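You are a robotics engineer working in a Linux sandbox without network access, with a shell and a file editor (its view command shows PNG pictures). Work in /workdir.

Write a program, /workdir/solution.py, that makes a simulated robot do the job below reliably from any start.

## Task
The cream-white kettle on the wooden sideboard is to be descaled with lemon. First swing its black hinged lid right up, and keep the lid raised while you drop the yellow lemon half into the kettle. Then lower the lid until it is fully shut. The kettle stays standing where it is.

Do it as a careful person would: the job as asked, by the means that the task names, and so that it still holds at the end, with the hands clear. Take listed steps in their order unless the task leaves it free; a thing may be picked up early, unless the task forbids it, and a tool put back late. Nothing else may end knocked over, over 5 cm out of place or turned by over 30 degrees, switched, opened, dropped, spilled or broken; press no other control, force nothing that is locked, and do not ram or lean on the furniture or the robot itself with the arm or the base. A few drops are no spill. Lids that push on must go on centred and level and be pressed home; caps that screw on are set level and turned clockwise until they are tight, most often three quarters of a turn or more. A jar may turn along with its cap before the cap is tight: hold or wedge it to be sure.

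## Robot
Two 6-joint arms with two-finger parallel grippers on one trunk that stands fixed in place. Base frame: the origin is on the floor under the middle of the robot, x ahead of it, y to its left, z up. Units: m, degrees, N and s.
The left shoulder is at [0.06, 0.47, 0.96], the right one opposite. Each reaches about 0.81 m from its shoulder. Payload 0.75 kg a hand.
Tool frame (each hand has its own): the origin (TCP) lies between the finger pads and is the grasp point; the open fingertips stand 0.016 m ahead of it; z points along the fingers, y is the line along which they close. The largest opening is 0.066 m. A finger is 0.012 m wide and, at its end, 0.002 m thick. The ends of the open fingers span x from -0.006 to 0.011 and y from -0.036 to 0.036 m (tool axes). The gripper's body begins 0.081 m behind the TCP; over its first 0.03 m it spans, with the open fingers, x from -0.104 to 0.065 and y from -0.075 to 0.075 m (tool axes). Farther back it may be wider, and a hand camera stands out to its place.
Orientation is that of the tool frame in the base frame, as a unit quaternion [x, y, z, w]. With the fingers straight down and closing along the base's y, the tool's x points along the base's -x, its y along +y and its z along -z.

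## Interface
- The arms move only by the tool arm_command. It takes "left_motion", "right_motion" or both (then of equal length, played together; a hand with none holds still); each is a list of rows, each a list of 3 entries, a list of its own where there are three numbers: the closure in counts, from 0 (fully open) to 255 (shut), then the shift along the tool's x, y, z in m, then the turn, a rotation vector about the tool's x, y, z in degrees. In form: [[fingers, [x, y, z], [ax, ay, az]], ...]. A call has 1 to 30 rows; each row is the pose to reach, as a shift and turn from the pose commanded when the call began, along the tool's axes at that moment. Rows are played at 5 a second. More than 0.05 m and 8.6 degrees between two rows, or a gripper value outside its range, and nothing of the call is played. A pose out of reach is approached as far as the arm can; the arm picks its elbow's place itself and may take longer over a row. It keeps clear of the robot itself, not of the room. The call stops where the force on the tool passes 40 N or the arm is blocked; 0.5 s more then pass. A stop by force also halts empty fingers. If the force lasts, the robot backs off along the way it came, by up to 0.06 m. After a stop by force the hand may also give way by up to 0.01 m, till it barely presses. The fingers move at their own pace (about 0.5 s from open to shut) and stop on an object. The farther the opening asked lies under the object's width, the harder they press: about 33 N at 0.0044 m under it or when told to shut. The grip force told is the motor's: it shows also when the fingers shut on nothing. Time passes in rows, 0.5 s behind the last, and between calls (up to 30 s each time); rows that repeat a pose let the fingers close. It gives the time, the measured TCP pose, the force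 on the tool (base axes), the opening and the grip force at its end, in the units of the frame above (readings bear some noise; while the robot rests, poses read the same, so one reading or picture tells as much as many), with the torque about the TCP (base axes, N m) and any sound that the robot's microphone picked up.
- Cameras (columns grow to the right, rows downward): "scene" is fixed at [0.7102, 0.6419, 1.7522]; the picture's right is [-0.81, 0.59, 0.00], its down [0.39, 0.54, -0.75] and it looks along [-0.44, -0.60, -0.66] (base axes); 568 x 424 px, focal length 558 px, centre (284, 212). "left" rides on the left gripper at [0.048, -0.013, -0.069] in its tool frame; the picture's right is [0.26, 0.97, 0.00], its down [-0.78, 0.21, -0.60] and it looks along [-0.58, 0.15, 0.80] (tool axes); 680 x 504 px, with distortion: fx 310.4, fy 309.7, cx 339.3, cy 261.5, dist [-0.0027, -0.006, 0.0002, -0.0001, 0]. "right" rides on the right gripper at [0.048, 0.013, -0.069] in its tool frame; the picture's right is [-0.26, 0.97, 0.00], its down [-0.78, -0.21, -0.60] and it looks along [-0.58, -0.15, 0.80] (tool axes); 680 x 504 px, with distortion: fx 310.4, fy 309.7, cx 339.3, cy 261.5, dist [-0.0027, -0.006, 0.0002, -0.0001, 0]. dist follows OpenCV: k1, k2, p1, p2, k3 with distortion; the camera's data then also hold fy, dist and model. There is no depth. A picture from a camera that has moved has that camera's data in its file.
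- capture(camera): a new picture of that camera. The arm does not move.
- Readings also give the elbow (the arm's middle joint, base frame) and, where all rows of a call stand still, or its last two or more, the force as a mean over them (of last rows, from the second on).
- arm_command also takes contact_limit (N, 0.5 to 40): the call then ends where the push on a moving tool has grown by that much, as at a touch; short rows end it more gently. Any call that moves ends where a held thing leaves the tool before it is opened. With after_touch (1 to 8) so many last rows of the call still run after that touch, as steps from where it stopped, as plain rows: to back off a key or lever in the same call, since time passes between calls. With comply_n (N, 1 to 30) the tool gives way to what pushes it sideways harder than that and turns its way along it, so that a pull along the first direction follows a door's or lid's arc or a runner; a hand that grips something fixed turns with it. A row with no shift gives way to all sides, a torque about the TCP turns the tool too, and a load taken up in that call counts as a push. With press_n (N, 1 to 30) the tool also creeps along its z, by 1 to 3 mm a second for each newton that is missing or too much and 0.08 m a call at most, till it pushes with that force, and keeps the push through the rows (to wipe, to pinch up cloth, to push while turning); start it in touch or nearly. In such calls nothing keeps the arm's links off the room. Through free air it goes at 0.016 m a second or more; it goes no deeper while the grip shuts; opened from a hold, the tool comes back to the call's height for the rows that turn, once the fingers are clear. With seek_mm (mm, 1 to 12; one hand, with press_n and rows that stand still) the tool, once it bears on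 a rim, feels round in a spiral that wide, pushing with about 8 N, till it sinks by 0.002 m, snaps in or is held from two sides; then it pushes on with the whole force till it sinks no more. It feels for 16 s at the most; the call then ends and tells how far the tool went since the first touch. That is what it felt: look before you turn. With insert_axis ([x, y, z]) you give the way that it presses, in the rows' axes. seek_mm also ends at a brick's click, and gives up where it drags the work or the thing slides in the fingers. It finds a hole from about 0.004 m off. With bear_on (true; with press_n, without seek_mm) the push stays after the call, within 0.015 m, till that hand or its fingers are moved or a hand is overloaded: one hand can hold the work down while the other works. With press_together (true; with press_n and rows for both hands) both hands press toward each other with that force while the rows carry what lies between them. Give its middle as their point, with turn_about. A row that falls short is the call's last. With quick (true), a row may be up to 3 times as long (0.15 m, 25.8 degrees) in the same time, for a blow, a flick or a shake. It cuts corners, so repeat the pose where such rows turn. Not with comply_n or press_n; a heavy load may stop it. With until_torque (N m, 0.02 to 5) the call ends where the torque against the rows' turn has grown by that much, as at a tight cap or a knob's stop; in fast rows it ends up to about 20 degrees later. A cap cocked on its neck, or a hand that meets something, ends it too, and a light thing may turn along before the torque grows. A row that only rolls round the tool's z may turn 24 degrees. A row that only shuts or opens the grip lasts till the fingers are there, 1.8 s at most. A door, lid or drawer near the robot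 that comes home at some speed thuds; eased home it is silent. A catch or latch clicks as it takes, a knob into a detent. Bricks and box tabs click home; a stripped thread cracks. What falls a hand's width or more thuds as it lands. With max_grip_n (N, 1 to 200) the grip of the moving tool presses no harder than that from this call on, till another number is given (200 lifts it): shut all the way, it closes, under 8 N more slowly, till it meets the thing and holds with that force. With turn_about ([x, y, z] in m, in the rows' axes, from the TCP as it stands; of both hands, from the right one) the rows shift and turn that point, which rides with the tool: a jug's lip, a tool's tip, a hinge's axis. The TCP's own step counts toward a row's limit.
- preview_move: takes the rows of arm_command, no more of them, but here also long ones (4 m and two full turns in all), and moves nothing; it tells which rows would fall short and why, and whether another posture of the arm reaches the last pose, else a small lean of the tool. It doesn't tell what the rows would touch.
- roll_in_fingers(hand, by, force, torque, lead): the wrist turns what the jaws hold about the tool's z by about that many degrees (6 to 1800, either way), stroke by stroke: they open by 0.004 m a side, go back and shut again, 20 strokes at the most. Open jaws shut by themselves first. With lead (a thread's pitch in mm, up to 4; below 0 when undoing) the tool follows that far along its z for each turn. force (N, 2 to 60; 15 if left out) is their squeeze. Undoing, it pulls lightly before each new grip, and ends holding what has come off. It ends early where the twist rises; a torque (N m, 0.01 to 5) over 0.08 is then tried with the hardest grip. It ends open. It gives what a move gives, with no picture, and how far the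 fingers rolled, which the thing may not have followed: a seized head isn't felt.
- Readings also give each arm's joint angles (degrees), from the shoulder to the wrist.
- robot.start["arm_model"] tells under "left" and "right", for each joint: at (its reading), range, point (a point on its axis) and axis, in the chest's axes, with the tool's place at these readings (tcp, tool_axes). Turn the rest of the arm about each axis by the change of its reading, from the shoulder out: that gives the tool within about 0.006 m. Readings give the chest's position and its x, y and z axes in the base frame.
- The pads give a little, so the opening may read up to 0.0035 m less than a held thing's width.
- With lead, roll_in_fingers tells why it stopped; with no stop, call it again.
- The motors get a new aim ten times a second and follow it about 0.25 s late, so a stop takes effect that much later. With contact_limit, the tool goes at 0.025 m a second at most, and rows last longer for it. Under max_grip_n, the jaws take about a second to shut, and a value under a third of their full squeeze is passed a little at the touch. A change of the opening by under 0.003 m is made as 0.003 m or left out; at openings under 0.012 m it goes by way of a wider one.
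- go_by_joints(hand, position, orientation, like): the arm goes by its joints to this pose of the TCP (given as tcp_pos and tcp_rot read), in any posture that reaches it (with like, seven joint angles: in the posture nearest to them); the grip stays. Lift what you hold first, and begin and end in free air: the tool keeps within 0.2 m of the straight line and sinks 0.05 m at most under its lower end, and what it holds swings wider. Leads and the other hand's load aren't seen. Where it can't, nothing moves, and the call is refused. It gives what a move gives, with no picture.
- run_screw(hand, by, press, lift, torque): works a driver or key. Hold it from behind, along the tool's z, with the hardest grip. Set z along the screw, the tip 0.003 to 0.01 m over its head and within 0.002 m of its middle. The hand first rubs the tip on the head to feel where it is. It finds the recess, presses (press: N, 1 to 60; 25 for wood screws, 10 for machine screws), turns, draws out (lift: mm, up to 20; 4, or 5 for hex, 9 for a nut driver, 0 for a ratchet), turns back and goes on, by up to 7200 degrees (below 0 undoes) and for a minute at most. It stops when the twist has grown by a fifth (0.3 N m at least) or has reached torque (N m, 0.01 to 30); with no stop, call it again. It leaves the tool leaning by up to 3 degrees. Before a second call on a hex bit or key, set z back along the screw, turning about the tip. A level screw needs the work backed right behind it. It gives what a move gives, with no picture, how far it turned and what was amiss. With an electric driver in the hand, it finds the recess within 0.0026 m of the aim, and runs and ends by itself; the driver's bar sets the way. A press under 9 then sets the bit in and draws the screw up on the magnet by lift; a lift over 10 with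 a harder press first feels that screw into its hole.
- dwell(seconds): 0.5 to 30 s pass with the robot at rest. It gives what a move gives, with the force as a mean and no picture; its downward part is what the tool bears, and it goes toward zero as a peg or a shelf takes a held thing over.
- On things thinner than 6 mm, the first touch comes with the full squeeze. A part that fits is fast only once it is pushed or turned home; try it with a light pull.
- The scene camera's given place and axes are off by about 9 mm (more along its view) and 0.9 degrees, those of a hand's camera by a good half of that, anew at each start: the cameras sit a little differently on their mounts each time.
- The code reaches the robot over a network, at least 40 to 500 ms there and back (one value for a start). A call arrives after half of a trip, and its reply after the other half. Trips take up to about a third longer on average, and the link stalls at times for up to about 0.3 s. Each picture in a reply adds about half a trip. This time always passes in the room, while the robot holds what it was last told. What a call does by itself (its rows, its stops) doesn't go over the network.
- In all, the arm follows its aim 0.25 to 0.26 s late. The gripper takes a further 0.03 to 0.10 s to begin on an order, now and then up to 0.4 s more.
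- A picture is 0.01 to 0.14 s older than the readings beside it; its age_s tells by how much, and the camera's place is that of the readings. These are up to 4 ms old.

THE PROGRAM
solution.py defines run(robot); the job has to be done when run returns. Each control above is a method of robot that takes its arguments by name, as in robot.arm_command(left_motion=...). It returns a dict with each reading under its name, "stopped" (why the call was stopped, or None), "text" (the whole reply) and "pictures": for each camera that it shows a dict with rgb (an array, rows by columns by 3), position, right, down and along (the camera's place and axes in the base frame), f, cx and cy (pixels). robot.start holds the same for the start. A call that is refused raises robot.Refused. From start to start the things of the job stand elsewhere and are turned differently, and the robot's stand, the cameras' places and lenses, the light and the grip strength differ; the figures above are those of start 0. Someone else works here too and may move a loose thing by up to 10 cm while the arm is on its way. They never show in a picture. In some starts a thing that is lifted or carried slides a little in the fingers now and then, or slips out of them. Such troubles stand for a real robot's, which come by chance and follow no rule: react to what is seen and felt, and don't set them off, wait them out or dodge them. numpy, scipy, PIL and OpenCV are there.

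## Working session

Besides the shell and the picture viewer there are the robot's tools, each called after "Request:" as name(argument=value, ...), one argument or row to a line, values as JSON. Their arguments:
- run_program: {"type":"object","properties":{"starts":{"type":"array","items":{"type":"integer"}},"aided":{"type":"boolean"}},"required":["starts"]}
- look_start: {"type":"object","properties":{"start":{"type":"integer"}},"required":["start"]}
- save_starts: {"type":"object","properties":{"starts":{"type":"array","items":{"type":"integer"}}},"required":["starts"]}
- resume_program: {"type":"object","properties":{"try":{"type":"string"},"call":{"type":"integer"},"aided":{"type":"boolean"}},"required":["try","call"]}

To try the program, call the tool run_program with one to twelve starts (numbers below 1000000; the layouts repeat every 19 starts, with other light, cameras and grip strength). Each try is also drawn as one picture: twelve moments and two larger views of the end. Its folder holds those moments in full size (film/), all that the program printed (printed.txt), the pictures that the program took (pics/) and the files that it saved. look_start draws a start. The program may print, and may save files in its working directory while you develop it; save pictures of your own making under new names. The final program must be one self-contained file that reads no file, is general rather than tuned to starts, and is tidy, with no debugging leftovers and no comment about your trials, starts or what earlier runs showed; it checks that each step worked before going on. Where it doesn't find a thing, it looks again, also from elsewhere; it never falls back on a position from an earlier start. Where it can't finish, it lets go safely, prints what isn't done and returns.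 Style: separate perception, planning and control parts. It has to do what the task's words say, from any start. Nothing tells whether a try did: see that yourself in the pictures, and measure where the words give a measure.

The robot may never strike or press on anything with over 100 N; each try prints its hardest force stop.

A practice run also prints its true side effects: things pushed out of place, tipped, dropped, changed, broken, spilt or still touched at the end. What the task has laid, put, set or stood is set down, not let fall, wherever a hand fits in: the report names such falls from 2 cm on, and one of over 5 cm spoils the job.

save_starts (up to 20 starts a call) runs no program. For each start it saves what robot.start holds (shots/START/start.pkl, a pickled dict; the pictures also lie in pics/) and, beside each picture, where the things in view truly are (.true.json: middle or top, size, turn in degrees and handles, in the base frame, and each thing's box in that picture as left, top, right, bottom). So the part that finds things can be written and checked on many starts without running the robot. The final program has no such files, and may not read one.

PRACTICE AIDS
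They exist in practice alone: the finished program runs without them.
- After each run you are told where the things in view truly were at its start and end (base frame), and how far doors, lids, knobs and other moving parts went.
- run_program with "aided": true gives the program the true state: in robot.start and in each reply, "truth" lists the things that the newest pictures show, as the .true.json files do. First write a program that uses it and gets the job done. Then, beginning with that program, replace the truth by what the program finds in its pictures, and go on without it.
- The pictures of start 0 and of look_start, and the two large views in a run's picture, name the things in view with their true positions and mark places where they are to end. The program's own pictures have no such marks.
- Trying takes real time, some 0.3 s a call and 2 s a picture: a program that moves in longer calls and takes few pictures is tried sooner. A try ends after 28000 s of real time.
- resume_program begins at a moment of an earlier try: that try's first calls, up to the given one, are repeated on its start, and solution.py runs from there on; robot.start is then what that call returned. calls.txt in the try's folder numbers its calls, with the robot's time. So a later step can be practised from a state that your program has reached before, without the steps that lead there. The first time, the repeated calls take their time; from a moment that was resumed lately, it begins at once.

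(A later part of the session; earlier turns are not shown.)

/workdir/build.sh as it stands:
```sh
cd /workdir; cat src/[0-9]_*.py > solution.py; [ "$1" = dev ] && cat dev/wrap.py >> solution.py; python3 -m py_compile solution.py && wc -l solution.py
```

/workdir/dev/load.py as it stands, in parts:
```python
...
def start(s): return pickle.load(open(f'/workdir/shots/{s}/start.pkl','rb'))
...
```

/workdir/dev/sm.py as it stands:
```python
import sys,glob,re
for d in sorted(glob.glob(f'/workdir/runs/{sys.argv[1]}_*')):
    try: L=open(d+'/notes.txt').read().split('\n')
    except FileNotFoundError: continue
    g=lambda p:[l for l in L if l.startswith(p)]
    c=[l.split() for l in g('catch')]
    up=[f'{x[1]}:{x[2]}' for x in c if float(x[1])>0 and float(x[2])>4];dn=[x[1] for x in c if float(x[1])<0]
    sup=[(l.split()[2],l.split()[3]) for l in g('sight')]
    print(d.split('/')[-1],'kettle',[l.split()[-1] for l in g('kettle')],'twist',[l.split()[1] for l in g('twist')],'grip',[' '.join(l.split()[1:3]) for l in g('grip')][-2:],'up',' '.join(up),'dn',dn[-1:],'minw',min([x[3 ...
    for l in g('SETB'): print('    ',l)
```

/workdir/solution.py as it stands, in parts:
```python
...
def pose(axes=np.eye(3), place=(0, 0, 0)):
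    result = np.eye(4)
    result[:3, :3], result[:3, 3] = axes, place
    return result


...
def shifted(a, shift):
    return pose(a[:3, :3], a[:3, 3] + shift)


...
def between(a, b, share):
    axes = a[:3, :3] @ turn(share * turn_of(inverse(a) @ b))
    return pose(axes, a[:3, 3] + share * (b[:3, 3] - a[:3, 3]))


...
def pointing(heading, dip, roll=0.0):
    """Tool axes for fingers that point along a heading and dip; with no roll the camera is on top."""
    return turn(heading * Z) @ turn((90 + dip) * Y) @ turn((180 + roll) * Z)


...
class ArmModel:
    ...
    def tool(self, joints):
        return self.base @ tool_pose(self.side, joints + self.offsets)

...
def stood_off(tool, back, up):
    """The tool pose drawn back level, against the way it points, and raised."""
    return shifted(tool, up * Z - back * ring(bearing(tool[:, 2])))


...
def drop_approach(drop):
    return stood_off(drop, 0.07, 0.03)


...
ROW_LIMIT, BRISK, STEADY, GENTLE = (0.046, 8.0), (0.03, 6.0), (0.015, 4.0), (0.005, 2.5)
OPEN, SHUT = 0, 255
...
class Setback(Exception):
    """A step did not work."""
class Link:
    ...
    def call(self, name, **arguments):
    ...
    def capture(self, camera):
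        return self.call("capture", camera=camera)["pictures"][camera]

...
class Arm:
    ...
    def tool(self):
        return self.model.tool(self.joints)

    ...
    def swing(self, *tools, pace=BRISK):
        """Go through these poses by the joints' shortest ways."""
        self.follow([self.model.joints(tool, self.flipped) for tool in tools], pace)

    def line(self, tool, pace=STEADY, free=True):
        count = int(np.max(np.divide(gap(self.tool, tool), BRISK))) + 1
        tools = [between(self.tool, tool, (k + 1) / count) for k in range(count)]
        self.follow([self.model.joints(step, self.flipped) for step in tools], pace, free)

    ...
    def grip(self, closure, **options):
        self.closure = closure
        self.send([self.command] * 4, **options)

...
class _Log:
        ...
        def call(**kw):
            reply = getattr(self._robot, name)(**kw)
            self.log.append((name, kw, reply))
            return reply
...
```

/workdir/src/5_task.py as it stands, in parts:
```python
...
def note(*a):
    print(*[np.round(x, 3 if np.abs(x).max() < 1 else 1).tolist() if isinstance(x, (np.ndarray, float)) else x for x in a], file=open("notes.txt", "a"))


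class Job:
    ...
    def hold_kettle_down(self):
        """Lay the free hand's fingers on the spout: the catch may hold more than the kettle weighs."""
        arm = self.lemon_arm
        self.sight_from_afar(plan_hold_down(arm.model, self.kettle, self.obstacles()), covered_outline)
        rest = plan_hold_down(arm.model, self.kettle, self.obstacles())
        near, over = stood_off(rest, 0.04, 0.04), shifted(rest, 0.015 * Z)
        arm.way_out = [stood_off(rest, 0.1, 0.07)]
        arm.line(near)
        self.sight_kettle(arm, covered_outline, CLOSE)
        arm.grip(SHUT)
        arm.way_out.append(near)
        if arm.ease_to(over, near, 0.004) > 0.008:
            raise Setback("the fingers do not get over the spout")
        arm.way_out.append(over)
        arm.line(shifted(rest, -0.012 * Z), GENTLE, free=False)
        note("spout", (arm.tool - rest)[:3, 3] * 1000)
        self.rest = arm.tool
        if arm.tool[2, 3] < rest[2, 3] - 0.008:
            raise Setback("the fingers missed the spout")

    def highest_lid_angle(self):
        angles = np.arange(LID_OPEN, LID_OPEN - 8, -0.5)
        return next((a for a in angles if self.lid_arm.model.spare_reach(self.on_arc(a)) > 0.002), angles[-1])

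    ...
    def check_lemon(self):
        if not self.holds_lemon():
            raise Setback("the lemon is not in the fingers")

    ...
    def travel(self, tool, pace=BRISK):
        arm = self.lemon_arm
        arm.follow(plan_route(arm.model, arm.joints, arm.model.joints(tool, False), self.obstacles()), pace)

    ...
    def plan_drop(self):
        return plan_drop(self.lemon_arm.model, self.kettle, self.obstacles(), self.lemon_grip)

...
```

Request:
run_program(
  starts=[303,307,308,309,310,311,312,313,314,315],
)

```text
start 303: the program ran to its end; ended at 202 s after 102 calls; force stops 0; side effects: none; picture: runs/026_start303/film.png
truly, at the start (base frame, m): kettle lid middle [0.42, -0.002, 1.099], turned to -0.0 degrees (shut 0.0, open 82.0); lemon half middle [0.33, 0.171, 0.915], turned 141.0 degrees; kettle middle [0.419, -0.03, 0.998], turned -89.0 degrees; tea cup middle [0.4, 0.411, 0.944], turned 0.0 degrees; brass token middle [0.38, -0.46, 0.905], turned -160.0 degrees; brass token middle [0.38, -0.42, 0.905], turned 73.0 degrees; token tray middle [0.38, -0.42, 0.906], turned 0.0 degrees; brass token middle [0.38, -0.38, 0.905], turned -92.0 degrees; tea cup middle [0.4, 0.291, 0.944], turned 5.0 degrees; capsule knob middle [0.51, -0.66, 1.02], turned to -0.0 degrees (shut 0.0, open 360.0); tea cup middle [0.51, 0.341, 0.944], turned 0.0 degrees; green tea bottle cap middle [0.64, 0.32, 1.111], turned -90.0 degrees; green tea bottle middle [0.64, 0.32, 1.009], turned -90.0 degrees
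truly, at the end (base frame, m): kettle lid middle [0.424, -0.01, 1.099], turned to -0.0 degrees (shut 0.0, open 82.0); kettle middle [0.423, -0.037, 0.998], turned -92.0 degrees; tea cup middle [0.4, 0.291, 0.944], turned 5.0 degrees; tea cup middle [0.4, 0.411, 0.944], turned 0.0 degrees; toy capsule middle [0.562, -0.527, 1.182], turned 7.0 degrees; toy capsule middle [0.562, -0.59, 1.182], turned 0.0 degrees; toy capsule middle [0.563, -0.651, 1.182], turned -1.0 degrees; toy capsule middle [0.622, -0.526, 1.182], turned -1.0 degrees; toy capsule middle [0.62, -0.59, 1.182], turned -4.0 degrees; toy capsule middle [0.562, -0.714, 1.182], turned 2.0 degrees
truly, parts that move: kettle lid turns from 0 (shut) to 82 (open) degrees: -0 at the start, -0 to 82 on the way, -0 at the end; capsule knob turns from 0 (shut) to 360 (open) degrees: -0 at the start, -0 to -0 on the way, -0 at the end; kettle switch turns from 0 (shut) to 14 (open) degrees: -0 at the start, -0 to -0 on the way, 0 at the end; candle drawer slides from 0 (shut) to 320 (open) mm: 0 at the start, 0 to 0 on the way, 0 at the end; guest stick drawer slides from 0 (shut) to 320 (open) mm: 0 at the start, 0 to 0 on the way, 0 at the end

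start 307: the program ran to its end; ended at 207 s after 106 calls; force stops 0; side effects: none; picture: runs/026_start307/film.png
truly, at the start (base frame, m): kettle lid middle [0.425, 0.059, 1.099], turned to -0.0 degrees (shut 0.0, open 82.0); lemon half middle [0.373, 0.294, 0.915], turned -118.0 degrees; kettle middle [0.417, 0.031, 0.998], turned -104.0 degrees; tea cup middle [0.4, 0.497, 0.944], turned 5.0 degrees; capsule knob middle [0.51, -0.46, 1.02], turned to -0.0 degrees (shut 0.0, open 360.0); toy capsule middle [0.563, -0.451, 1.182], turned -1.0 degrees; toy capsule middle [0.562, -0.514, 1.182], turned 2.0 degrees; toy capsule middle [0.562, -0.39, 1.182], turned 0.0 degrees; tea cup middle [0.4, 0.617, 0.944], turned 0.0 degrees; toy capsule middle [0.562, -0.327, 1.182], turned 7.0 degrees; tea cup middle [0.51, 0.547, 0.944], turned 0.0 degrees; beer ticket key middle [0.436, -0.755, 1.17], slid to -0.0 (shut 0.0, open 0.004); toy capsule middle [0.62, -0.45, 1.182], turned -3.0 degrees; toy capsule middle [0.621, -0.513, 1.182], turned 3.0 degrees; toy capsule middle [0.62, -0.39, 1.182], turned -4.0 degrees; edamame ticket key middle [0.436, -0.755, 1.27], slid to -0.0 (shut 0.0, open 0.004)
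truly, at the end (base frame, m): kettle lid middle [0.425, 0.058, 1.099], turned to -0.0 degrees (shut 0.0, open 82.0); kettle middle [0.418, 0.031, 0.998], turned -104.0 degrees; edamame ticket key middle [0.436, -0.755, 1.27], slid to -0.0 (shut 0.0, open 0.004); tea cup middle [0.4, 0.497, 0.944], turned 5.0 degrees; toy capsule middle [0.563, -0.451, 1.182], turned -1.0 degrees; toy capsule middle [0.562, -0.514, 1.182], turned 2.0 degrees; toy capsule middle [0.562, -0.39, 1.182], turned 0.0 degrees; toy capsule middle [0.562, -0.327, 1.182], turned 7.0 degrees
truly, parts that move: kettle lid turns from 0 (shut) to 82 (open) degrees: -0 at the start, -0 to 82 on the way, -0 at the end; capsule knob turns from 0 (shut) to 360 (open) degrees: -0 at the start, -0 to -0 on the way, -0 at the end; beer ticket key slides from 0 (shut) to 4 (open) mm: -0 at the start, -0 to -0 on the way, -0 at the end; edamame ticket key slides from 0 (shut) to 4 (open) mm: -0 at the start, -0 to -0 on the way, -0 at the end; kettle switch turns from 0 (shut) to 14 (open) degrees: -0 at the start, -0 to -0 on the way, 0 at the end; candle drawer slides from 0 (shut) to 320 (open) mm: 0 at the start, 0 to 0 on the way, 0 at the end; guest stick drawer slides from 0 (shut) to 320 (open) mm: 0 at the start, 0 to 0 on the way, 0 at the end

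start 308: the program ran to its end; ended at 300 s after 127 calls; force stops 0; side effects: none; picture: runs/026_start308/film.png
truly, at the start (base frame, m): kettle lid middle [0.433, -0.036, 1.099], turned to -0.0 degrees (shut 0.0, open 82.0); lemon half middle [0.343, 0.139, 0.915], turned -123.0 degrees; kettle middle [0.461, -0.037, 0.998], turned 0.0 degrees; tea cup middle [0.4, 0.463, 0.944], turned 0.0 degrees; capsule knob middle [0.51, -0.46, 1.02], turned to -0.0 degrees (shut 0.0, open 360.0); toy capsule middle [0.563, -0.451, 1.182], turned -1.0 degrees; toy capsule middle [0.562, -0.514, 1.182], turned 2.0 degrees; toy capsule middle [0.562, -0.39, 1.182], turned 0.0 degrees; tea cup middle [0.4, 0.343, 0.944], turned 5.0 degrees; toy capsule middle [0.562, -0.327, 1.182], turned 7.0 degrees; tea cup middle [0.51, 0.393, 0.944], turned 0.0 degrees; beer ticket key middle [0.436, -0.755, 1.17], slid to -0.0 (shut 0.0, open 0.004); toy capsule middle [0.62, -0.45, 1.182], turned -3.0 degrees; toy capsule middle [0.621, -0.513, 1.182], turned 3.0 degrees; toy capsule middle [0.62, -0.39, 1.182], turned -4.0 degrees; brass token middle [0.38, -0.26, 0.905], turned -160.0 degrees
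truly, at the end (base frame, m): kettle lid middle [0.434, -0.038, 1.099], turned to -0.0 degrees (shut 0.0, open 82.0); kettle middle [0.462, -0.039, 0.998], turned -1.0 degrees; tea cup middle [0.4, 0.343, 0.944], turned 5.0 degrees; tea cup middle [0.4, 0.463, 0.944], turned 0.0 degrees
truly, parts that move: kettle lid turns from 0 (shut) to 82 (open) degrees: -0 at the start, -0 to 82 on the way, -0 at the end; capsule knob turns from 0 (shut) to 360 (open) degrees: -0 at the start, -0 to -0 on the way, -0 at the end; beer ticket key slides from 0 (shut) to 4 (open) mm: -0 at the start, -0 to -0 on the way, -0 at the end; candle drawer slides from 0 (shut) to 320 (open) mm: 0 at the start, 0 to 0 on the way, 0 at the end; kettle switch turns from 0 (shut) to 14 (open) degrees: -0 at the start, -0 to -0 on the way, 0 at the end; guest stick drawer slides from 0 (shut) to 320 (open) mm: 0 at the start, 0 to 0 on the way, 0 at the end
Setback: the lemon is not where it was seen.

start 309: the program ran to its end; ended at 318 s after 166 calls; force stops 0; side effects: none; picture: runs/026_start309/film.png
truly, at the start (base frame, m): kettle lid middle [0.436, 0.006, 1.099], turned to -0.0 degrees (shut 0.0, open 82.0); lemon half middle [0.39, 0.203, 0.915], turned 133.0 degrees; kettle middle [0.434, -0.022, 0.998], turned -94.0 degrees; tea cup middle [0.4, 0.521, 0.944], turned 0.0 degrees; tea cup middle [0.4, 0.401, 0.944], turned 5.0 degrees; capsule knob middle [0.51, -0.51, 1.02], turned to -0.0 degrees (shut 0.0, open 360.0); toy capsule middle [0.562, -0.44, 1.182], turned 0.0 degrees; toy capsule middle [0.563, -0.501, 1.182], turned -1.0 degrees; toy capsule middle [0.562, -0.377, 1.182], turned 7.0 degrees; tea cup middle [0.51, 0.451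, 0.944], turned 0.0 degrees; brass token middle [0.38, -0.31, 0.905], turned -160.0 degrees; brass token middle [0.38, -0.27, 0.905], turned 73.0 degrees; token tray middle [0.38, -0.27, 0.906], turned 0.0 degrees; green tea bottle cap middle [0.64, 0.47, 1.111], turned -90.0 degrees; brass token middle [0.38, -0.23, 0.905], turned -92.0 degrees; beer ticket key middle [0.436, -0.805, 1.17], slid to -0.0 (shut 0.0, open 0.004)
truly, at the end (base frame, m): kettle lid middle [0.442, -0.002, 1.099], turned to -0.0 degrees (shut 0.0, open 82.0); kettle middle [0.44, -0.03, 0.998], turned -92.0 degrees; tea cup middle [0.4, 0.401, 0.944], turned 5.0 degrees; toy capsule middle [0.563, -0.501, 1.182], turned -1.0 degrees; toy capsule middle [0.562, -0.44, 1.182], turned 0.0 degrees; toy capsule middle [0.562, -0.564, 1.182], turned 2.0 degrees; toy capsule middle [0.562, -0.377, 1.182], turned 7.0 degrees; tea cup middle [0.4, 0.521, 0.944], turned 0.0 degrees; toy capsule middle [0.62, -0.5, 1.182], turned -3.0 degrees; toy capsule middle [0.62, -0.44, 1.182], turned -4.0 degrees
truly, parts that move: kettle lid turns from 0 (shut) to 82 (open) degrees: -0 at the start, -0 to 81.8 on the way, -0 at the end; capsule knob turns from 0 (shut) to 360 (open) degrees: -0 at the start, -0 to -0 on the way, -0 at the end; beer ticket key slides from 0 (shut) to 4 (open) mm: -0 at the start, -0 to -0 on the way, -0 at the end; kettle switch turns from 0 (shut) to 14 (open) degrees: -0 at the start, -0 to -0 on the way, 0 at the end; candle drawer slides from 0 (shut) to 320 (open) mm: 0 at the start, 0 to 0 on the way, 0 at the end; guest stick drawer slides from 0 (shut) to 320 (open) mm: 0 at the start, 0 to 0 on the way, 0 at the end
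Setback: the right arm was stopped: stopped in row 4 (right hand): the held thing left the tool; the commanded pose is now the measured one.

start 310: the program ran to its end; ended at 191 s after 100 calls; force stops 0; side effects: none; picture: runs/026_start310/film.png
truly, at the start (base frame, m): kettle lid middle [0.457, 0.004, 1.099], turned to -0.0 degrees (shut 0.0, open 82.0); lemon half middle [0.436, 0.308, 0.915], turned -28.0 degrees; kettle middle [0.456, -0.024, 0.998], turned -92.0 degrees; tea cup middle [0.4, 0.432, 0.944], turned 5.0 degrees; capsule knob middle [0.51, -0.46, 1.02], turned to -0.0 degrees (shut 0.0, open 360.0); tea cup middle [0.4, 0.552, 0.944], turned 0.0 degrees; tea cup middle [0.51, 0.482, 0.944], turned 0.0 degrees; beer ticket key middle [0.436, -0.755, 1.17], slid to -0.0 (shut 0.0, open 0.004); brass token middle [0.38, -0.26, 0.905], turned -160.0 degrees; green tea bottle cap middle [0.64, 0.52, 1.111], turned -90.0 degrees; brass token middle [0.38, -0.22, 0.905], turned 73.0 degrees; token tray middle [0.38, -0.22, 0.906], turned 0.0 degrees; green tea bottle middle [0.64, 0.52, 1.009], turned -90.0 degrees; brass token middle [0.38, -0.18, 0.905], turned -92.0 degrees; teapot lid middle [0.62, 0.278, 1.029], turned -90.0 degrees; teapot middle [0.62, 0.282, 0.959], turned -90.0 degrees
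truly, at the end (base frame, m): kettle lid middle [0.457, 0.002, 1.099], turned to -0.0 degrees (shut 0.0, open 82.0); kettle middle [0.455, -0.026, 0.998], turned -93.0 degrees; toy capsule middle [0.562, -0.514, 1.182], turned 2.0 degrees; toy capsule middle [0.563, -0.451, 1.182], turned -1.0 degrees; tea cup middle [0.4, 0.432, 0.944], turned 5.0 degrees; toy capsule middle [0.562, -0.39, 1.182], turned 0.0 degrees; toy capsule middle [0.562, -0.327, 1.182], turned 7.0 degrees; toy capsule middle [0.62, -0.45, 1.182], turned -3.0 degrees; toy capsule middle [0.621, -0.513, 1.182], turned 3.0 degrees; tea cup middle [0.4, 0.552, 0.944], turned 0.0 degrees; toy capsule middle [0.62, -0.39, 1.182], turned -4.0 degrees
truly, parts that move: kettle lid turns from 0 (shut) to 82 (open) degrees: -0 at the start, -0 to 82 on the way, -0 at the end; capsule knob turns from 0 (shut) to 360 (open) degrees: -0 at the start, -0 to -0 on the way, -0 at the end; beer ticket key slides from 0 (shut) to 4 (open) mm: -0 at the start, -0 to -0 on the way, -0 at the end; kettle switch turns from 0 (shut) to 14 (open) degrees: -0 at the start, -0 to -0 on the way, 0 at the end; guest stick drawer slides from 0 (shut) to 320 (open) mm: 0 at the start, 0 to 0 on the way, 0 at the end; candle drawer slides from 0 (shut) to 320 (open) mm: 0 at the start, 0 to 0 on the way, 0 at the end

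start 311: the program ran to its end; ended at 331 s after 158 calls; force stops 0; side effects: none; picture: runs/026_start311/film.png
truly, at the start (base frame, m): kettle lid middle [0.433, 0.064, 1.099], turned to -0.0 degrees (shut 0.0, open 82.0); lemon half middle [0.427, 0.239, 0.915], turned 103.0 degrees; kettle middle [0.461, 0.063, 0.998], turned 0.0 degrees; tea cup middle [0.4, 0.443, 0.944], turned 5.0 degrees; capsule knob middle [0.51, -0.46, 1.02], turned to -0.0 degrees (shut 0.0, open 360.0); tea cup middle [0.4, 0.563, 0.944], turned 0.0 degrees; toy capsule middle [0.563, -0.451, 1.182], turned -1.0 degrees; toy capsule middle [0.562, -0.514, 1.182], turned 2.0 degrees; toy capsule middle [0.562, -0.39, 1.182], turned 0.0 degrees; toy capsule middle [0.562, -0.327, 1.182], turned 7.0 degrees; tea cup middle [0.51, 0.493, 0.944], turned 0.0 degrees; beer ticket key middle [0.436, -0.755, 1.17], slid to -0.0 (shut 0.0, open 0.004); toy capsule middle [0.62, -0.39, 1.182], turned -4.0 degrees; brass token middle [0.38, -0.26, 0.905], turned -160.0 degrees; green tea bottle cap middle [0.64, 0.52, 1.111], turned -90.0 degrees; toy capsule middle [0.622, -0.326, 1.182], turned -1.0 degrees
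truly, at the end (base frame, m): kettle lid middle [0.436, 0.06, 1.099], turned to -0.0 degrees (shut 0.0, open 82.0); kettle middle [0.464, 0.058, 0.998], turned -2.0 degrees; tea cup middle [0.4, 0.443, 0.944], turned 5.0 degrees; tea cup middle [0.4, 0.563, 0.944], turned 0.0 degrees
truly, parts that move: kettle lid turns from 0 (shut) to 82 (open) degrees: -0 at the start, -0 to 82 on the way, -0 at the end; capsule knob turns from 0 (shut) to 360 (open) degrees: -0 at the start, -0 to -0 on the way, -0 at the end; beer ticket key slides from 0 (shut) to 4 (open) mm: -0 at the start, -0 to -0 on the way, -0 at the end; candle drawer slides from 0 (shut) to 320 (open) mm: 0 at the start, 0 to 0 on the way, 0 at the end; kettle switch turns from 0 (shut) to 14 (open) degrees: -0 at the start, -0 to -0 on the way, 0 at the end; guest stick drawer slides from 0 (shut) to 320 (open) mm: 0 at the start, 0 to 0 on the way, 0 at the end
Setback: the fingers missed the spout.

start 312: the program ran to its end; ended at 235 s after 114 calls; force stops 0; side effects: none; picture: runs/026_start312/film.png
truly, at the start (base frame, m): kettle lid middle [0.361, 0.021, 1.099], turned to -0.0 degrees (shut 0.0, open 82.0); lemon half middle [0.358, 0.229, 0.915], turned -157.0 degrees; kettle middle [0.389, 0.02, 0.998], turned 0.0 degrees; tea cup middle [0.328, 0.52, 0.944], turned 0.0 degrees; tea cup middle [0.328, 0.4, 0.944], turned 5.0 degrees; capsule knob middle [0.51, -0.46, 1.02], turned to -0.0 degrees (shut 0.0, open 360.0); tea cup middle [0.438, 0.45, 0.944], turned 0.0 degrees; toy capsule middle [0.563, -0.451, 1.182], turned -1.0 degrees; toy capsule middle [0.562, -0.514, 1.182], turned 2.0 degrees; toy capsule middle [0.562, -0.39, 1.182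], turned 0.0 degrees; toy capsule middle [0.562, -0.327, 1.182], turned 7.0 degrees; toy capsule middle [0.62, -0.45, 1.182], turned -3.0 degrees; toy capsule middle [0.621, -0.513, 1.182], turned 3.0 degrees; toy capsule middle [0.62, -0.39, 1.182], turned -4.0 degrees; brass token middle [0.38, -0.26, 0.905], turned -160.0 degrees; green tea bottle cap middle [0.64, 0.52, 1.111], turned -90.0 degrees
truly, at the end (base frame, m): kettle lid middle [0.362, 0.019, 1.099], turned to -0.0 degrees (shut 0.0, open 82.0); kettle middle [0.39, 0.018, 0.998], turned -1.0 degrees; tea cup middle [0.328, 0.4, 0.944], turned 5.0 degrees; tea cup middle [0.328, 0.52, 0.944], turned 0.0 degrees; tea cup middle [0.438, 0.45, 0.944], turned 0.0 degrees
truly, parts that move: kettle lid turns from 0 (shut) to 82 (open) degrees: -0 at the start, -0 to 81.5 on the way, -0 at the end; capsule knob turns from 0 (shut) to 360 (open) degrees: -0 at the start, -0 to -0 on the way, -0 at the end; candle drawer slides from 0 (shut) to 320 (open) mm: 0 at the start, 0 to 0 on the way, 0 at the end; kettle switch turns from 0 (shut) to 14 (open) degrees: -0 at the start, -0 to -0 on the way, 0 at the end; guest stick drawer slides from 0 (shut) to 320 (open) mm: 0 at the start, 0 to 0 on the way, 0 at the end

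start 313: the program ran to its end; ended at 229 s after 109 calls; force stops 0; side effects: none; picture: runs/026_start313/film.png
truly, at the start (base frame, m): kettle lid middle [0.433, 0.062, 1.099], turned to -0.0 degrees (shut 0.0, open 82.0); lemon half middle [0.416, 0.22, 0.915], turned -143.0 degrees; kettle middle [0.461, 0.061, 0.998], turned 0.0 degrees; tea cup middle [0.4, 0.441, 0.944], turned 5.0 degrees; capsule knob middle [0.51, -0.46, 1.02], turned to -0.0 degrees (shut 0.0, open 360.0); tea cup middle [0.4, 0.561, 0.944], turned 0.0 degrees; toy capsule middle [0.563, -0.451, 1.182], turned -1.0 degrees; toy capsule middle [0.562, -0.514, 1.182], turned 2.0 degrees; toy capsule middle [0.562, -0.39, 1.182], turned 0.0 degrees; toy capsule middle [0.562, -0.327, 1.182], turned 7.0 degrees; tea cup middle [0.51, 0.491, 0.944], turned 0.0 degrees; beer ticket key middle [0.436, -0.755, 1.17], slid to -0.0 (shut 0.0, open 0.004); toy capsule middle [0.62, -0.45, 1.182], turned -3.0 degrees; toy capsule middle [0.621, -0.513, 1.182], turned 3.0 degrees; toy capsule middle [0.62, -0.39, 1.182], turned -4.0 degrees; brass token middle [0.38, -0.26, 0.905], turned -160.0 degrees
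truly, at the end (base frame, m): kettle lid middle [0.435, 0.058, 1.099], turned to -0.0 degrees (shut 0.0, open 82.0); kettle middle [0.463, 0.056, 0.998], turned -2.0 degrees; tea cup middle [0.4, 0.441, 0.944], turned 5.0 degrees
truly, parts that move: kettle lid turns from 0 (shut) to 82 (open) degrees: -0 at the start, -0 to 82 on the way, -0 at the end; capsule knob turns from 0 (shut) to 360 (open) degrees: -0 at the start, -0 to -0 on the way, -0 at the end; beer ticket key slides from 0 (shut) to 4 (open) mm: -0 at the start, -0 to -0 on the way, -0 at the end; candle drawer slides from 0 (shut) to 320 (open) mm: 0 at the start, 0 to 0 on the way, 0 at the end; kettle switch turns from 0 (shut) to 14 (open) degrees: -0 at the start, -0 to -0 on the way, 0 at the end; guest stick drawer slides from 0 (shut) to 320 (open) mm: 0 at the start, 0 to 0 on the way, 0 at the end
Setback: the lemon has moved.

start 314: the program ran to its end; ended at 243 s after 111 calls; force stops 0; side effects: none; picture: runs/026_start314/film.png
truly, at the start (base frame, m): kettle lid middle [0.433, 0.066, 1.099], turned to -0.0 degrees (shut 0.0, open 82.0); lemon half middle [0.438, 0.265, 0.915], turned -82.0 degrees; kettle middle [0.461, 0.065, 0.998], turned 0.0 degrees; tea cup middle [0.4, 0.445, 0.944], turned 5.0 degrees; capsule knob middle [0.51, -0.46, 1.02], turned to -0.0 degrees (shut 0.0, open 360.0); tea cup middle [0.4, 0.565, 0.944], turned 0.0 degrees; toy capsule middle [0.563, -0.451, 1.182], turned -1.0 degrees; toy capsule middle [0.562, -0.39, 1.182], turned 0.0 degrees; tea cup middle [0.51, 0.495, 0.944], turned 0.0 degrees; beer ticket key middle [0.436, -0.755, 1.17], slid to -0.0 (shut 0.0, open 0.004); toy capsule middle [0.62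, -0.45, 1.182], turned -3.0 degrees; toy capsule middle [0.62, -0.39, 1.182], turned -4.0 degrees; brass token middle [0.38, -0.26, 0.905], turned -160.0 degrees; green tea bottle cap middle [0.64, 0.52, 1.111], turned -90.0 degrees; toy capsule middle [0.622, -0.326, 1.182], turned -1.0 degrees; brass token middle [0.38, -0.22, 0.905], turned 73.0 degrees
truly, at the end (base frame, m): kettle lid middle [0.435, 0.059, 1.099], turned to -0.0 degrees (shut 0.0, open 82.0); kettle middle [0.463, 0.057, 0.998], turned -4.0 degrees; tea cup middle [0.4, 0.445, 0.944], turned 5.0 degrees
truly, parts that move: kettle lid turns from 0 (shut) to 82 (open) degrees: -0 at the start, -0 to 82 on the way, -0 at the end; capsule knob turns from 0 (shut) to 360 (open) degrees: -0 at the start, -0 to -0 on the way, -0 at the end; beer ticket key slides from 0 (shut) to 4 (open) mm: -0 at the start, -0 to -0 on the way, -0 at the end; candle drawer slides from 0 (shut) to 320 (open) mm: 0 at the start, 0 to 0 on the way, 0 at the end; kettle switch turns from 0 (shut) to 14 (open) degrees: -0 at the start, -0 to -0 on the way, 0 at the end; guest stick drawer slides from 0 (shut) to 320 (open) mm: 0 at the start, 0 to 0 on the way, 0 at the end

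start 315: the program ran to its end; ended at 202 s after 104 calls; force stops 0; side effects: none; picture: runs/026_start315/film.png
truly, at the start (base frame, m): kettle lid middle [0.499, -0.004, 1.099], turned to -0.0 degrees (shut 0.0, open 82.0); lemon half middle [0.439, 0.195, 0.915], turned -6.0 degrees; kettle middle [0.503, -0.032, 0.998], turned -81.0 degrees; tea cup middle [0.5, 0.401, 0.944], turned 0.0 degrees; brass token middle [0.48, -0.46, 0.905], turned -160.0 degrees; brass token middle [0.48, -0.42, 0.905], turned 73.0 degrees; token tray middle [0.48, -0.42, 0.906], turned 0.0 degrees; tea cup middle [0.5, 0.281, 0.944], turned 5.0 degrees; capsule knob middle [0.61, -0.66, 1.02], turned to -0.0 degrees (shut 0.0, open 360.0); tea cup middle [0.61, 0.331, 0.944], turned 0.0 degrees
truly, at the end (base frame, m): kettle lid middle [0.5, -0.007, 1.099], turned to -0.0 degrees (shut 0.0, open 82.0); kettle middle [0.504, -0.035, 0.998], turned -81.0 degrees
truly, parts that move: kettle lid turns from 0 (shut) to 82 (open) degrees: -0 at the start, -0 to 81.9 on the way, -0 at the end; capsule knob turns from 0 (shut) to 360 (open) degrees: -0 at the start, -0 to -0 on the way, -0 at the end; kettle switch turns from 0 (shut) to 14 (open) degrees: -0 at the start, -0 to -0 on the way, 0 at the end; candle drawer slides from 0 (shut) to 320 (open) mm: 0 at the start, 0 to 0 on the way, 0 at the end; guest stick drawer slides from 0 (shut) to 320 (open) mm: 0 at the start, 0 to 0 on the way, 0 at the end
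```

```bash
cd /workdir && python3 dev/sm.py 026 | cut -c1-330; echo; sed -n 1,60p runs/026_start309/notes.txt | cut -c1-130; echo; sed -n 1,32p runs/026_start311/notes.txt | cut -c1-130
```

```text
026_start303 kettle ['0.906'] twist ['2.5'] grip ['92.0 12.0', '90.0 12.0'] up 14:13.8 dn ['-8'] minw 0.022 | sight min ('0.62', '48') 40 | spout ['-2.0]'] ease 6 | top [['82.0', '85.5']] lem ['0.053', '0.053'] ["dropped ['thud']"] ["ajar 1.0 ['thud', 'click']"]
026_start307 kettle ['0.932'] twist ['-1.1'] grip ['124.0 12.0', '118.0 10.0'] up 12:10.1 14:20.7 dn ['-6'] minw 0.02 | sight min ('0.67', '52') 35 | spout ['-0.1]'] ease 8 | top [['82.0', '80.6']] lem ['0.053', '0.053'] ["dropped ['thud']"] ["ajar -1.0 ['thud', 'click']"]
026_start308 kettle ['0.795'] twist ['4.1'] grip ['90.0 12.0', '68.0 8.0'] up 16:7.9 18:18.1 dn ['-14'] minw 0.023 | sight min ('0.52', '46') 37 | spout ['0.9]'] ease 9 | top [['82.0', '81.6']] lem ['0.053', '0.052'] ["dropped ['thud']"] ["ajar 0.0 ['thud', 'click']"]
     SETBACK the lemon is not where it was seen
026_start309 kettle ['0.792', '0.715'] twist ['0.163', '3.3'] grip ['96.0 12.0', '94.0 12.0'] up 24:23.6 4:5.0 6:7.5 8:10.5 10:14.0 dn ['-14'] minw 0.021 | sight min ('0.7', '92') 42 | spout ['-2.2]', '-2.3]'] ease 11 | top [['82.0', '84.4']] lem ['0.053', '0.053'] ["dropped ['thud']"] ["ajar 0.75 ['thud', 'click']"]
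     SETBACK the right arm was stopped: stopped in row 4 (right hand): the held thi
026_start310 kettle ['0.767'] twist ['3.3'] grip ['100.0 12.0', '100.0 12.0'] up 6:5.6 8:7.9 10:11.0 12:12.4 dn ['-4'] minw 0.021 | sight min ('0.56', '28') 28 | spout ['-0.3]'] ease 5 | top [['82.0', '82.7']] lem ['0.054', '0.051'] ["dropped ['thud']"] ["ajar 0.25 ['thud', 'click']"]
026_start311 kettle ['0.757', '0.778'] twist ['0.572', '0.7'] grip ['90.0 12.0', '104.0 6.0'] up 8:8.1 10:18.0 dn ['-6'] minw 0.022 | sight min ('0.5', '26') 26 | spout ['-8.6]', '-1.2]'] ease 14 | top [['82.0', '81.9']] lem ['0.053', '0.052'] ["dropped ['thud']"] ["ajar 0.0 ['thud', 'click']"]
     SETBACK the fingers missed the spout
026_start312 kettle ['0.894'] twist ['2.0'] grip ['90.0 12.0', '90.0 12.0'] up 6:4.9 8:8.8 10:12.6 dn ['-4'] minw 0.022 | sight min ('0.55', '46') 36 | spout ['0.6]'] ease 11 | top [['82.0', '81.9']] lem ['0.053', '0.053'] ["dropped ['thud']"] ["ajar 0.5 ['thud', 'click']"]
026_start313 kettle ['0.931'] twist ['3.3'] grip ['90.0 12.0', '104.0 10.0'] up 4:6.9 6:15.9 dn ['-4'] minw 0.022 | sight min ('0.54', '32') 32 | spout ['-2.4]'] ease 6 | top [['82.0', '82.6']] lem ['0.053', '0.053'] ["dropped ['thud']"] ["ajar 0.25 ['thud', 'click']"]
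     SETBACK the lemon has moved
026_start314 kettle ['0.889'] twist ['0.014'] grip ['90.0 12.0', '96.0 8.0'] up 14:12.2 16:25.7 dn ['-16'] minw 0.022 | sight min ('0.6', '34') 30 | spout ['-0.862]'] ease 6 | top [['82.0', '82.7']] lem ['0.053', '0.053'] ["dropped ['thud']"] ["ajar -0.75 ['thud', 'click']"]
026_start315 kettle ['0.766'] twist ['1.1'] grip ['90.0 12.0', '90.0 12.0'] up 8:6.8 10:8.8 12:12.1 14:13.8 dn ['-6'] minw 0.021 | sight min ('0.69', '42') 42 | spout ['-2.7]'] ease 8 | top [['82.0', '82.9']] lem ['0.054', '0.053'] ["dropped ['thud']"] ["ajar 0.25 ['thud', 'click']"]

kettle [0.433, 0.002] -93.7 0.792
lemons [0.388, 0.211, 0.888, 0.772]
twist 0.163 0.764 107
sight right 0.78 109 [-4.7, -7.1, 1.3] 1.8
grip 98.0 12.0 False [0.35, 0.65, 0.75, 0.15, 0.7, 0.25] 0.75
sight right 0.74 71 [1.2, -1.3, -1.7] 0.357
sight right 0.78 57 [0.825, 0.029, -0.78] 3.7
ease [-0.4, 1.5, -0.6] 0.451
ease [1.0, 0.2, 0.3] 0.229
knob 0.023 [1.1, -0.1, 0.3]
sight left 0.81 79 [-11.6, -8.3, -10.0] 2.6
sight left 0.77 70 [2.4, -0.2, 2.1] 0.921
ease [-0.7, -0.3, 2.9] 0.214
spout [-1.0, -2.1, -2.2]
catch 2 0.4 0.023 [1.0, -1.0, 4.0] [0.0, 0.0, 1.0] [-3.0, 6.0, -0.0] [2.0, 1.0, 0.0]
catch 4 1.3 0.022 [1.0, -1.0, 4.0] [0.0, -0.0, 3.0] [-5.0, -3.0, -7.0] [2.0, 1.0, 0.0]
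catch 6 2.1 0.022 [1.0, -1.0, 4.0] [-0.0, -0.0, 5.0] [-1.0, 8.0, -4.0] [2.0, 1.0, -0.0]
catch 8 1.8 0.022 [1.0, -1.0, 4.0] [0.0, -0.0, 6.0] [-5.0, -2.0, -9.0] [2.0, 1.0, -0.0]
catch 10 1.9 0.022 [1.0, -1.0, 3.0] [-0.0, -0.0, 7.0] [4.0, 19.0, -6.0] [1.0, 1.0, -0.0]
catch 12 2.2 0.022 [1.0, -1.0, 3.0] [-0.0, -0.0, 7.0] [5.0, 23.0, -6.0] [1.0, -0.0, -0.0]
catch 14 2.2 0.022 [1.0, -1.0, 3.0] [-0.0, -0.0, 7.0] [2.0, 20.0, -8.0] [0.0, 0.0, 0.0]
catch 16 2.1 0.022 [1.0, -0.0, 3.0] [-0.0, -0.0, 8.0] [-1.0, 4.0, -16.0] [0.0, 0.0, 0.0]
catch 18 2.5 0.022 [1.0, 0.0, 3.0] [-1.0, -0.0, 7.0] [-4.0, -4.0, -20.0] [0.0, 0.0, 0.0]
catch 20 2.5 0.022 [1.0, 0.0, 3.0] [-1.0, -0.0, 7.0] [2.0, 19.0, -15.0] [-0.0, -1.0, 0.0]
catch 22 2.7 0.022 [1.0, -0.0, 3.0] [-1.0, -1.0, 8.0] [-5.0, -5.0, -23.0] [-0.0, -1.0, 0.0]
catch 24 23.6 0.021 [3.0, -4.0, 7.0] [-5.0, -1.0, -11.0] [0.0, 13.0, -6.0] [2.0, 1.0, 0.0]
relaxed 23.9
SETBACK the right arm was stopped: stopped in row 4 (right hand): the held thi
lid 12.0 19.3 0.066 [0.8, -1.8, -0.1] [-1.4, -1.2, -6.3] 21
kettle [0.436, -0.004] -89.7 0.715
lemons [0.389, 0.214, 0.886, 0.789]
twist 3.3 0.772 95
sight right 0.79 95 [-1.0, 7.7, -3.9] 2.3
grip 96.0 12.0 False [0.0, 0.955, 0.301, 0.151, 0.0, 0.387] 0.75
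sight right 0.72 66 [-4.4, -1.5, -0.3] 3.4
sight right 0.75 44 [1.4, 0.1, -1.3] 1.4
ease [-0.363, 0.412, 0.639] 0.39
knob 0.023 [-0.3, -0.2, 1.3]
sight left 0.84 81 [2.4, 2.8, -2.3] 2.6
sight left 0.86 75 [-0.6, 0.4, 2.2] 0.259
ease [-2.3, 0.1, 0.5] 0.415
spout [-0.9, -2.3, -2.3]
catch 2 1.7 0.023 [0.0, 0.0, 0.0] [-1.0, -0.0, 0.0] [-3.0, 0.0, -8.0] [0.0, 0.0, -0.0]
catch 4 5.0 0.023 [0.0, -1.0, 0.0] [-1.0, -1.0, 0.0] [1.0, 12.0, -2.0] [1.0, 1.0, -0.0]
catch 6 7.5 0.023 [0.0, -1.0, 1.0] [-1.0, -0.0, 0.0] [3.0, 19.0, 2.0] [0.0, 1.0, 0.0]
catch 8 10.5 0.023 [1.0, -1.0, 2.0] [-1.0, -0.0, -0.0] [6.0, 20.0, 2.0] [0.0, 1.0, 0.0]
catch 10 14.0 0.023 [0.0, 0.0, 2.0] [-1.0, -0.0, -1.0] [6.0, 20.0, 1.0] [1.0, 1.0, 0.0]
relaxed 13.4
lid 5.4 5.8 0.023 [0.2, 0.7, 1.6] [-0.2, 0.2, -1.2] 23
sight right 0.74 51 [-2.2, -0.7, 5.7] 3.0
sight right 0.71 47 [-0.9, 1.7, -2.2] 0.927
sight right 0.71 42 [-0.6, 3.4, -0.7] 1.5
grip 94.0 12.0 [-0.7, 0.2, 0.3, -1.0, 1.2, 2.4] 82.0
sight right 0.76 53 [1.7, -3.0, -0.2] 3.8
ease [0.1, 1.5, 0.4] 0.403
ease [0.8, -0.1, -1.4] 0.421
ease [-0.3, -0.6, 2.9] 0.782
ease [0.716, -0.34, -0.223] 0.195
knob 0.022 [0.769, -0.236, 0.449]
lid 22.7 22.3 0.022 [0.1, 0.3, 0.7] [-0.1, 0.2, -0.2] 27

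kettle [0.426, 0.065] -0.037 0.757
lemons [0.43, 0.233, 0.88, 0.858]
twist 0.572 0.803 151
sight right 0.82 153 [-1.3, 11.4, -11.1] 4.0
grip 90.0 12.0 True [0.2, 1.0, 0.6, 0.2, 0.2, 0.2] -0.75
sight right 0.81 83 [-1.9, 0.8, 1.5] 0.89
sight right 0.85 69 [-0.579, 0.194, 0.319] 0.594
ease [1.2, -0.2, -4.0] 0.466
ease [-0.4, 0.7, 2.3] 0.45
ease [-0.5, -1.3, 0.6] 0.105
knob 0.023 [0.1, -1.8, 0.3]
sight left 0.78 53 [0.5, -1.6, 5.2] 3.1
sight left 0.69 38 [-0.5, 1.5, -6.4] 0.859
ease [-0.9, 0.4, 3.3] 0.329
spout [-0.3, 1.4, -8.6]
SETBACK the fingers missed the spout
kettle [0.426, 0.065] 0.05 0.778
lemons [0.427, 0.234, 0.889, 0.86]
twist 0.7 0.892 141
sight right 0.87 137 [-0.241, 0.033, -0.802] 0.694
grip 90.0 12.0 True [0.106, 0.951, 0.4, 0.289, 0.108, 0.0] -0.75
sight right 0.85 85 [-2.0, 1.5, 2.0] 1.0
sight right 0.86 66 [0.468, -0.67, 0.172] 0.285
ease [1.4, -0.6, 1.2] 0.429
ease [-0.968, 0.024, -0.152] 0.244
knob 0.022 [-0.053, -0.385, 0.838]
sight left 0.88 63 [-1.9, -10.7, 2.3] 4.0
sight left 0.73 40 [-1.5, 0.1, -1.6] 0.163
ease [1.8, 1.4, -1.6] 0.538
spout [3.5, 1.9, -1.2]
catch 2 1.4 0.022 [0.0, -1.0, -1.0] [-0.0, -0.0, 0.0] [-11.0, -5.0, -15.0] [-1.0, -1.0, 0.0]
catch 4 1.4 0.022 [0.0, -1.0, -1.0] [-0.0, -0.0, 1.0] [-6.0, -1.0, -12.0] [-1.0, -1.0, 0.0]
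```

```bash
cd /workdir && python3 - <<'E'
p='src/5_task.py';s=open(p).read()
a=s.index("        arm.line(shifted(rest, -0.012 * Z), GENTLE, free=False)");b=s.index("    def highest_lid_angle")
s=s[:a]+'''        for depth in (0.012, 0.02):
            aim = shifted(rest, -depth * Z)
            arm.line(aim, GENTLE, free=False)
            note("spout", (arm.tool - rest)[:3, 3] * 1000)
            self.rest = arm.tool
            if arm.tool[2, 3] - aim[2, 3] > 0.006:
                return
        raise Setback("the fingers missed the spout")

'''+s[b:]
open(p,'w').write(s)
E
cat > dev/fault.py <<'E'


def _truth(job, name):
    t = job.link.robot.capture(camera="scene")["truth"]
    t = t["things"] if isinstance(t, dict) else t
    return [{k: v for k, v in x.items() if k != "box"} for x in t if x["name"] == name]


_done = set()
_drop, _views = Job.drop_lemon, Job.views


def _fault_drop(self):
    arm = self.lemon_arm
    kind = FAULTS[int(round(self.link.robot.start["left_joint angles"][0] * 0 + _which(self))) % len(FAULTS)]
    if kind not in _done:
        _done.add(kind)
        note("FAULT", kind)
        print("FAULT", kind)
        if kind == "carry":
            goal = drop_approach(self.plan_drop())
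            self.travel(between(arm.tool, goal, 0.7), STEADY)
            arm.grip(OPEN); arm.grip(SHUT)
        if kind == "flip":
            p = arm.tool[:3, 3].copy(); p[2] = 1.03
            arm.swing(pose(pointing(-60, 35), p), pace=STEADY)
            arm.swing(pose(pointing(-60, 10, 0), p + 0.02 * Z), pace=STEADY)
            arm.swing(pose(pointing(-60, -15, 0), p + 0.06 * Z), pace=STEADY)
            arm.grip(OPEN); arm.grip(SHUT)
        if kind == "rim":
            d = self.plan_drop()
            self.travel(drop_approach(d), STEADY)
            arm.way_out = [stood_off(d, 0.1, 0.05)]
            arm.line(stood_off(d, 0.055, 0.02))
            arm.grip(OPEN); arm.grip(SHUT)
        if kind == "knob":
            self.lid_arm.grip(OPEN)
            self.lid_arm.link.call("dwell", seconds=1.0)
            self.lid_arm.grip(SHUT)
            note("knob width", self.lid_arm.width, _truth(self, "kettle lid"))
        note("truth", _truth(self, "lemon half"))
        self.check_lemon()
    _drop(self)


def _which(job):
    return int(sum(np.asarray(job.link.robot.start["pictures"]["scene"]["position"]) * 1e4))


Job.drop_lemon = _fault_drop
E
mk(){ sh build.sh dev; echo "FAULTS = $1" >> solution.py; cat dev/fault.py >> solution.py; }; mk '["flip"]'
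```

```text
1605 solution.py
```

Request:
run_program(
  starts=[310,307],
  aided=true,
)

```text
start 310: the program ran to its end; ended at 208 s after 109 calls; force stops 1, the hardest at 44 N; side effects: none; picture: runs/027_start310/film.png
truly, at the start (base frame, m): kettle lid middle [0.457, 0.004, 1.099], turned to -0.0 degrees (shut 0.0, open 82.0); lemon half middle [0.436, 0.308, 0.915], turned -28.0 degrees; kettle middle [0.456, -0.024, 0.998], turned -92.0 degrees; tea cup middle [0.4, 0.432, 0.944], turned 5.0 degrees; capsule knob middle [0.51, -0.46, 1.02], turned to -0.0 degrees (shut 0.0, open 360.0); tea cup middle [0.4, 0.552, 0.944], turned 0.0 degrees; tea cup middle [0.51, 0.482, 0.944], turned 0.0 degrees; beer ticket key middle [0.436, -0.755, 1.17], slid to -0.0 (shut 0.0, open 0.004); brass token middle [0.38, -0.26, 0.905], turned -160.0 degrees; green tea bottle cap middle [0.64, 0.52, 1.111], turned -90.0 degrees; brass token middle [0.38, -0.22, 0.905], turned 73.0 degrees; token tray middle [0.38, -0.22, 0.906], turned 0.0 degrees; green tea bottle middle [0.64, 0.52, 1.009], turned -90.0 degrees; brass token middle [0.38, -0.18, 0.905], turned -92.0 degrees; teapot lid middle [0.62, 0.278, 1.029], turned -90.0 degrees; teapot middle [0.62, 0.282, 0.959], turned -90.0 degrees
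truly, at the end (base frame, m): kettle lid middle [0.461, 0.001, 1.099], turned to -0.0 degrees (shut 0.0, open 82.0); kettle middle [0.458, -0.027, 0.998], turned -95.0 degrees; toy capsule middle [0.562, -0.514, 1.182], turned 2.0 degrees; toy capsule middle [0.563, -0.451, 1.182], turned -1.0 degrees; tea cup middle [0.414, 0.419, 0.944], turned 6.0 degrees; toy capsule middle [0.562, -0.39, 1.182], turned 0.0 degrees; toy capsule middle [0.562, -0.327, 1.182], turned 7.0 degrees; toy capsule middle [0.62, -0.45, 1.182], turned -3.0 degrees; toy capsule middle [0.621, -0.513, 1.182], turned 3.0 degrees; tea cup middle [0.4, 0.552, 0.944], turned 0.0 degrees; toy capsule middle [0.62, -0.39, 1.182], turned -4.0 degrees
truly, parts that move: kettle lid turns from 0 (shut) to 82 (open) degrees: -0 at the start, -0 to 82 on the way, -0 at the end; capsule knob turns from 0 (shut) to 360 (open) degrees: -0 at the start, -0 to -0 on the way, -0 at the end; beer ticket key slides from 0 (shut) to 4 (open) mm: -0 at the start, -0 to -0 on the way, -0 at the end; kettle switch turns from 0 (shut) to 14 (open) degrees: -0 at the start, -0 to -0 on the way, 0 at the end; guest stick drawer slides from 0 (shut) to 320 (open) mm: 0 at the start, 0 to 0 on the way, 0 at the end; candle drawer slides from 0 (shut) to 320 (open) mm: 0 at the start, 0 to 0 on the way, 0 at the end
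FAULT flip
Setback: the left arm was stopped: stopped in row 8 (left hand): the force on the tool passed its limit at 44 N (the readings are from after the stop); the commanded pose is now the measured one.

start 307: the program ran to its end; ended at 307 s after 176 calls; force stops 0; side effects: none; picture: runs/027_start307/film.png
truly, at the start (base frame, m): kettle lid middle [0.425, 0.059, 1.099], turned to -0.0 degrees (shut 0.0, open 82.0); lemon half middle [0.373, 0.294, 0.915], turned -118.0 degrees; kettle middle [0.417, 0.031, 0.998], turned -104.0 degrees; tea cup middle [0.4, 0.497, 0.944], turned 5.0 degrees; capsule knob middle [0.51, -0.46, 1.02], turned to -0.0 degrees (shut 0.0, open 360.0); toy capsule middle [0.563, -0.451, 1.182], turned -1.0 degrees; toy capsule middle [0.562, -0.514, 1.182], turned 2.0 degrees; toy capsule middle [0.562, -0.39, 1.182], turned 0.0 degrees; tea cup middle [0.4, 0.617, 0.944], turned 0.0 degrees; toy capsule middle [0.562, -0.327, 1.182], turned 7.0 degrees; tea cup middle [0.51, 0.547, 0.944], turned 0.0 degrees; beer ticket key middle [0.436, -0.755, 1.17], slid to -0.0 (shut 0.0, open 0.004); toy capsule middle [0.62, -0.45, 1.182], turned -3.0 degrees; toy capsule middle [0.621, -0.513, 1.182], turned 3.0 degrees; toy capsule middle [0.62, -0.39, 1.182], turned -4.0 degrees; edamame ticket key middle [0.436, -0.755, 1.27], slid to -0.0 (shut 0.0, open 0.004)
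truly, at the end (base frame, m): kettle lid middle [0.426, 0.057, 1.099], turned to -0.0 degrees (shut 0.0, open 82.0); lemon half middle [0.346, 0.316, 0.915], turned 147.0 degrees; kettle middle [0.419, 0.03, 0.998], turned -103.0 degrees; ramen ticket key middle [0.436, -0.755, 1.37], slid to -0.0 (shut 0.0, open 0.004); tea cup middle [0.4, 0.497, 0.944], turned 5.0 degrees; edamame ticket key middle [0.436, -0.755, 1.27], slid to -0.0 (shut 0.0, open 0.004); toy capsule middle [0.563, -0.451, 1.182], turned -1.0 degrees; toy capsule middle [0.562, -0.514, 1.182], turned 2.0 degrees; toy capsule middle [0.562, -0.39, 1.182], turned 0.0 degrees; toy capsule middle [0.562, -0.327, 1.182], turned 7.0 degrees
truly, parts that move: kettle lid turns from 0 (shut) to 82 (open) degrees: -0 at the start, -0 to 82 on the way, -0 at the end; capsule knob turns from 0 (shut) to 360 (open) degrees: -0 at the start, -0 to -0 on the way, -0 at the end; beer ticket key slides from 0 (shut) to 4 (open) mm: -0 at the start, -0 to -0 on the way, -0 at the end; edamame ticket key slides from 0 (shut) to 4 (open) mm: -0 at the start, -0 to -0 on the way, -0 at the end; kettle switch turns from 0 (shut) to 14 (open) degrees: -0 at the start, -0 to -0 on the way, 0 at the end; candle drawer slides from 0 (shut) to 320 (open) mm: 0 at the start, 0 to 0 on the way, 0 at the end; guest stick drawer slides from 0 (shut) to 320 (open) mm: 0 at the start, 0 to 0 on the way, 0 at the end; ramen ticket key slides from 0 (shut) to 4 (open) mm: -0 at the start, -0 to -0 on the way, -0 at the end
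FAULT flip
Setback: the lemon is not in the fingers.
Setback: the lemon was not found.
Setback: the lemon was not found.
Setback: the lemon was not found.
Setback: the lemon was not found.
Setback: the lemon was not found.
Setback: the lemon was not found.
Setback: the lemon was not found.
Not done: the lemon is not in the kettle.
```

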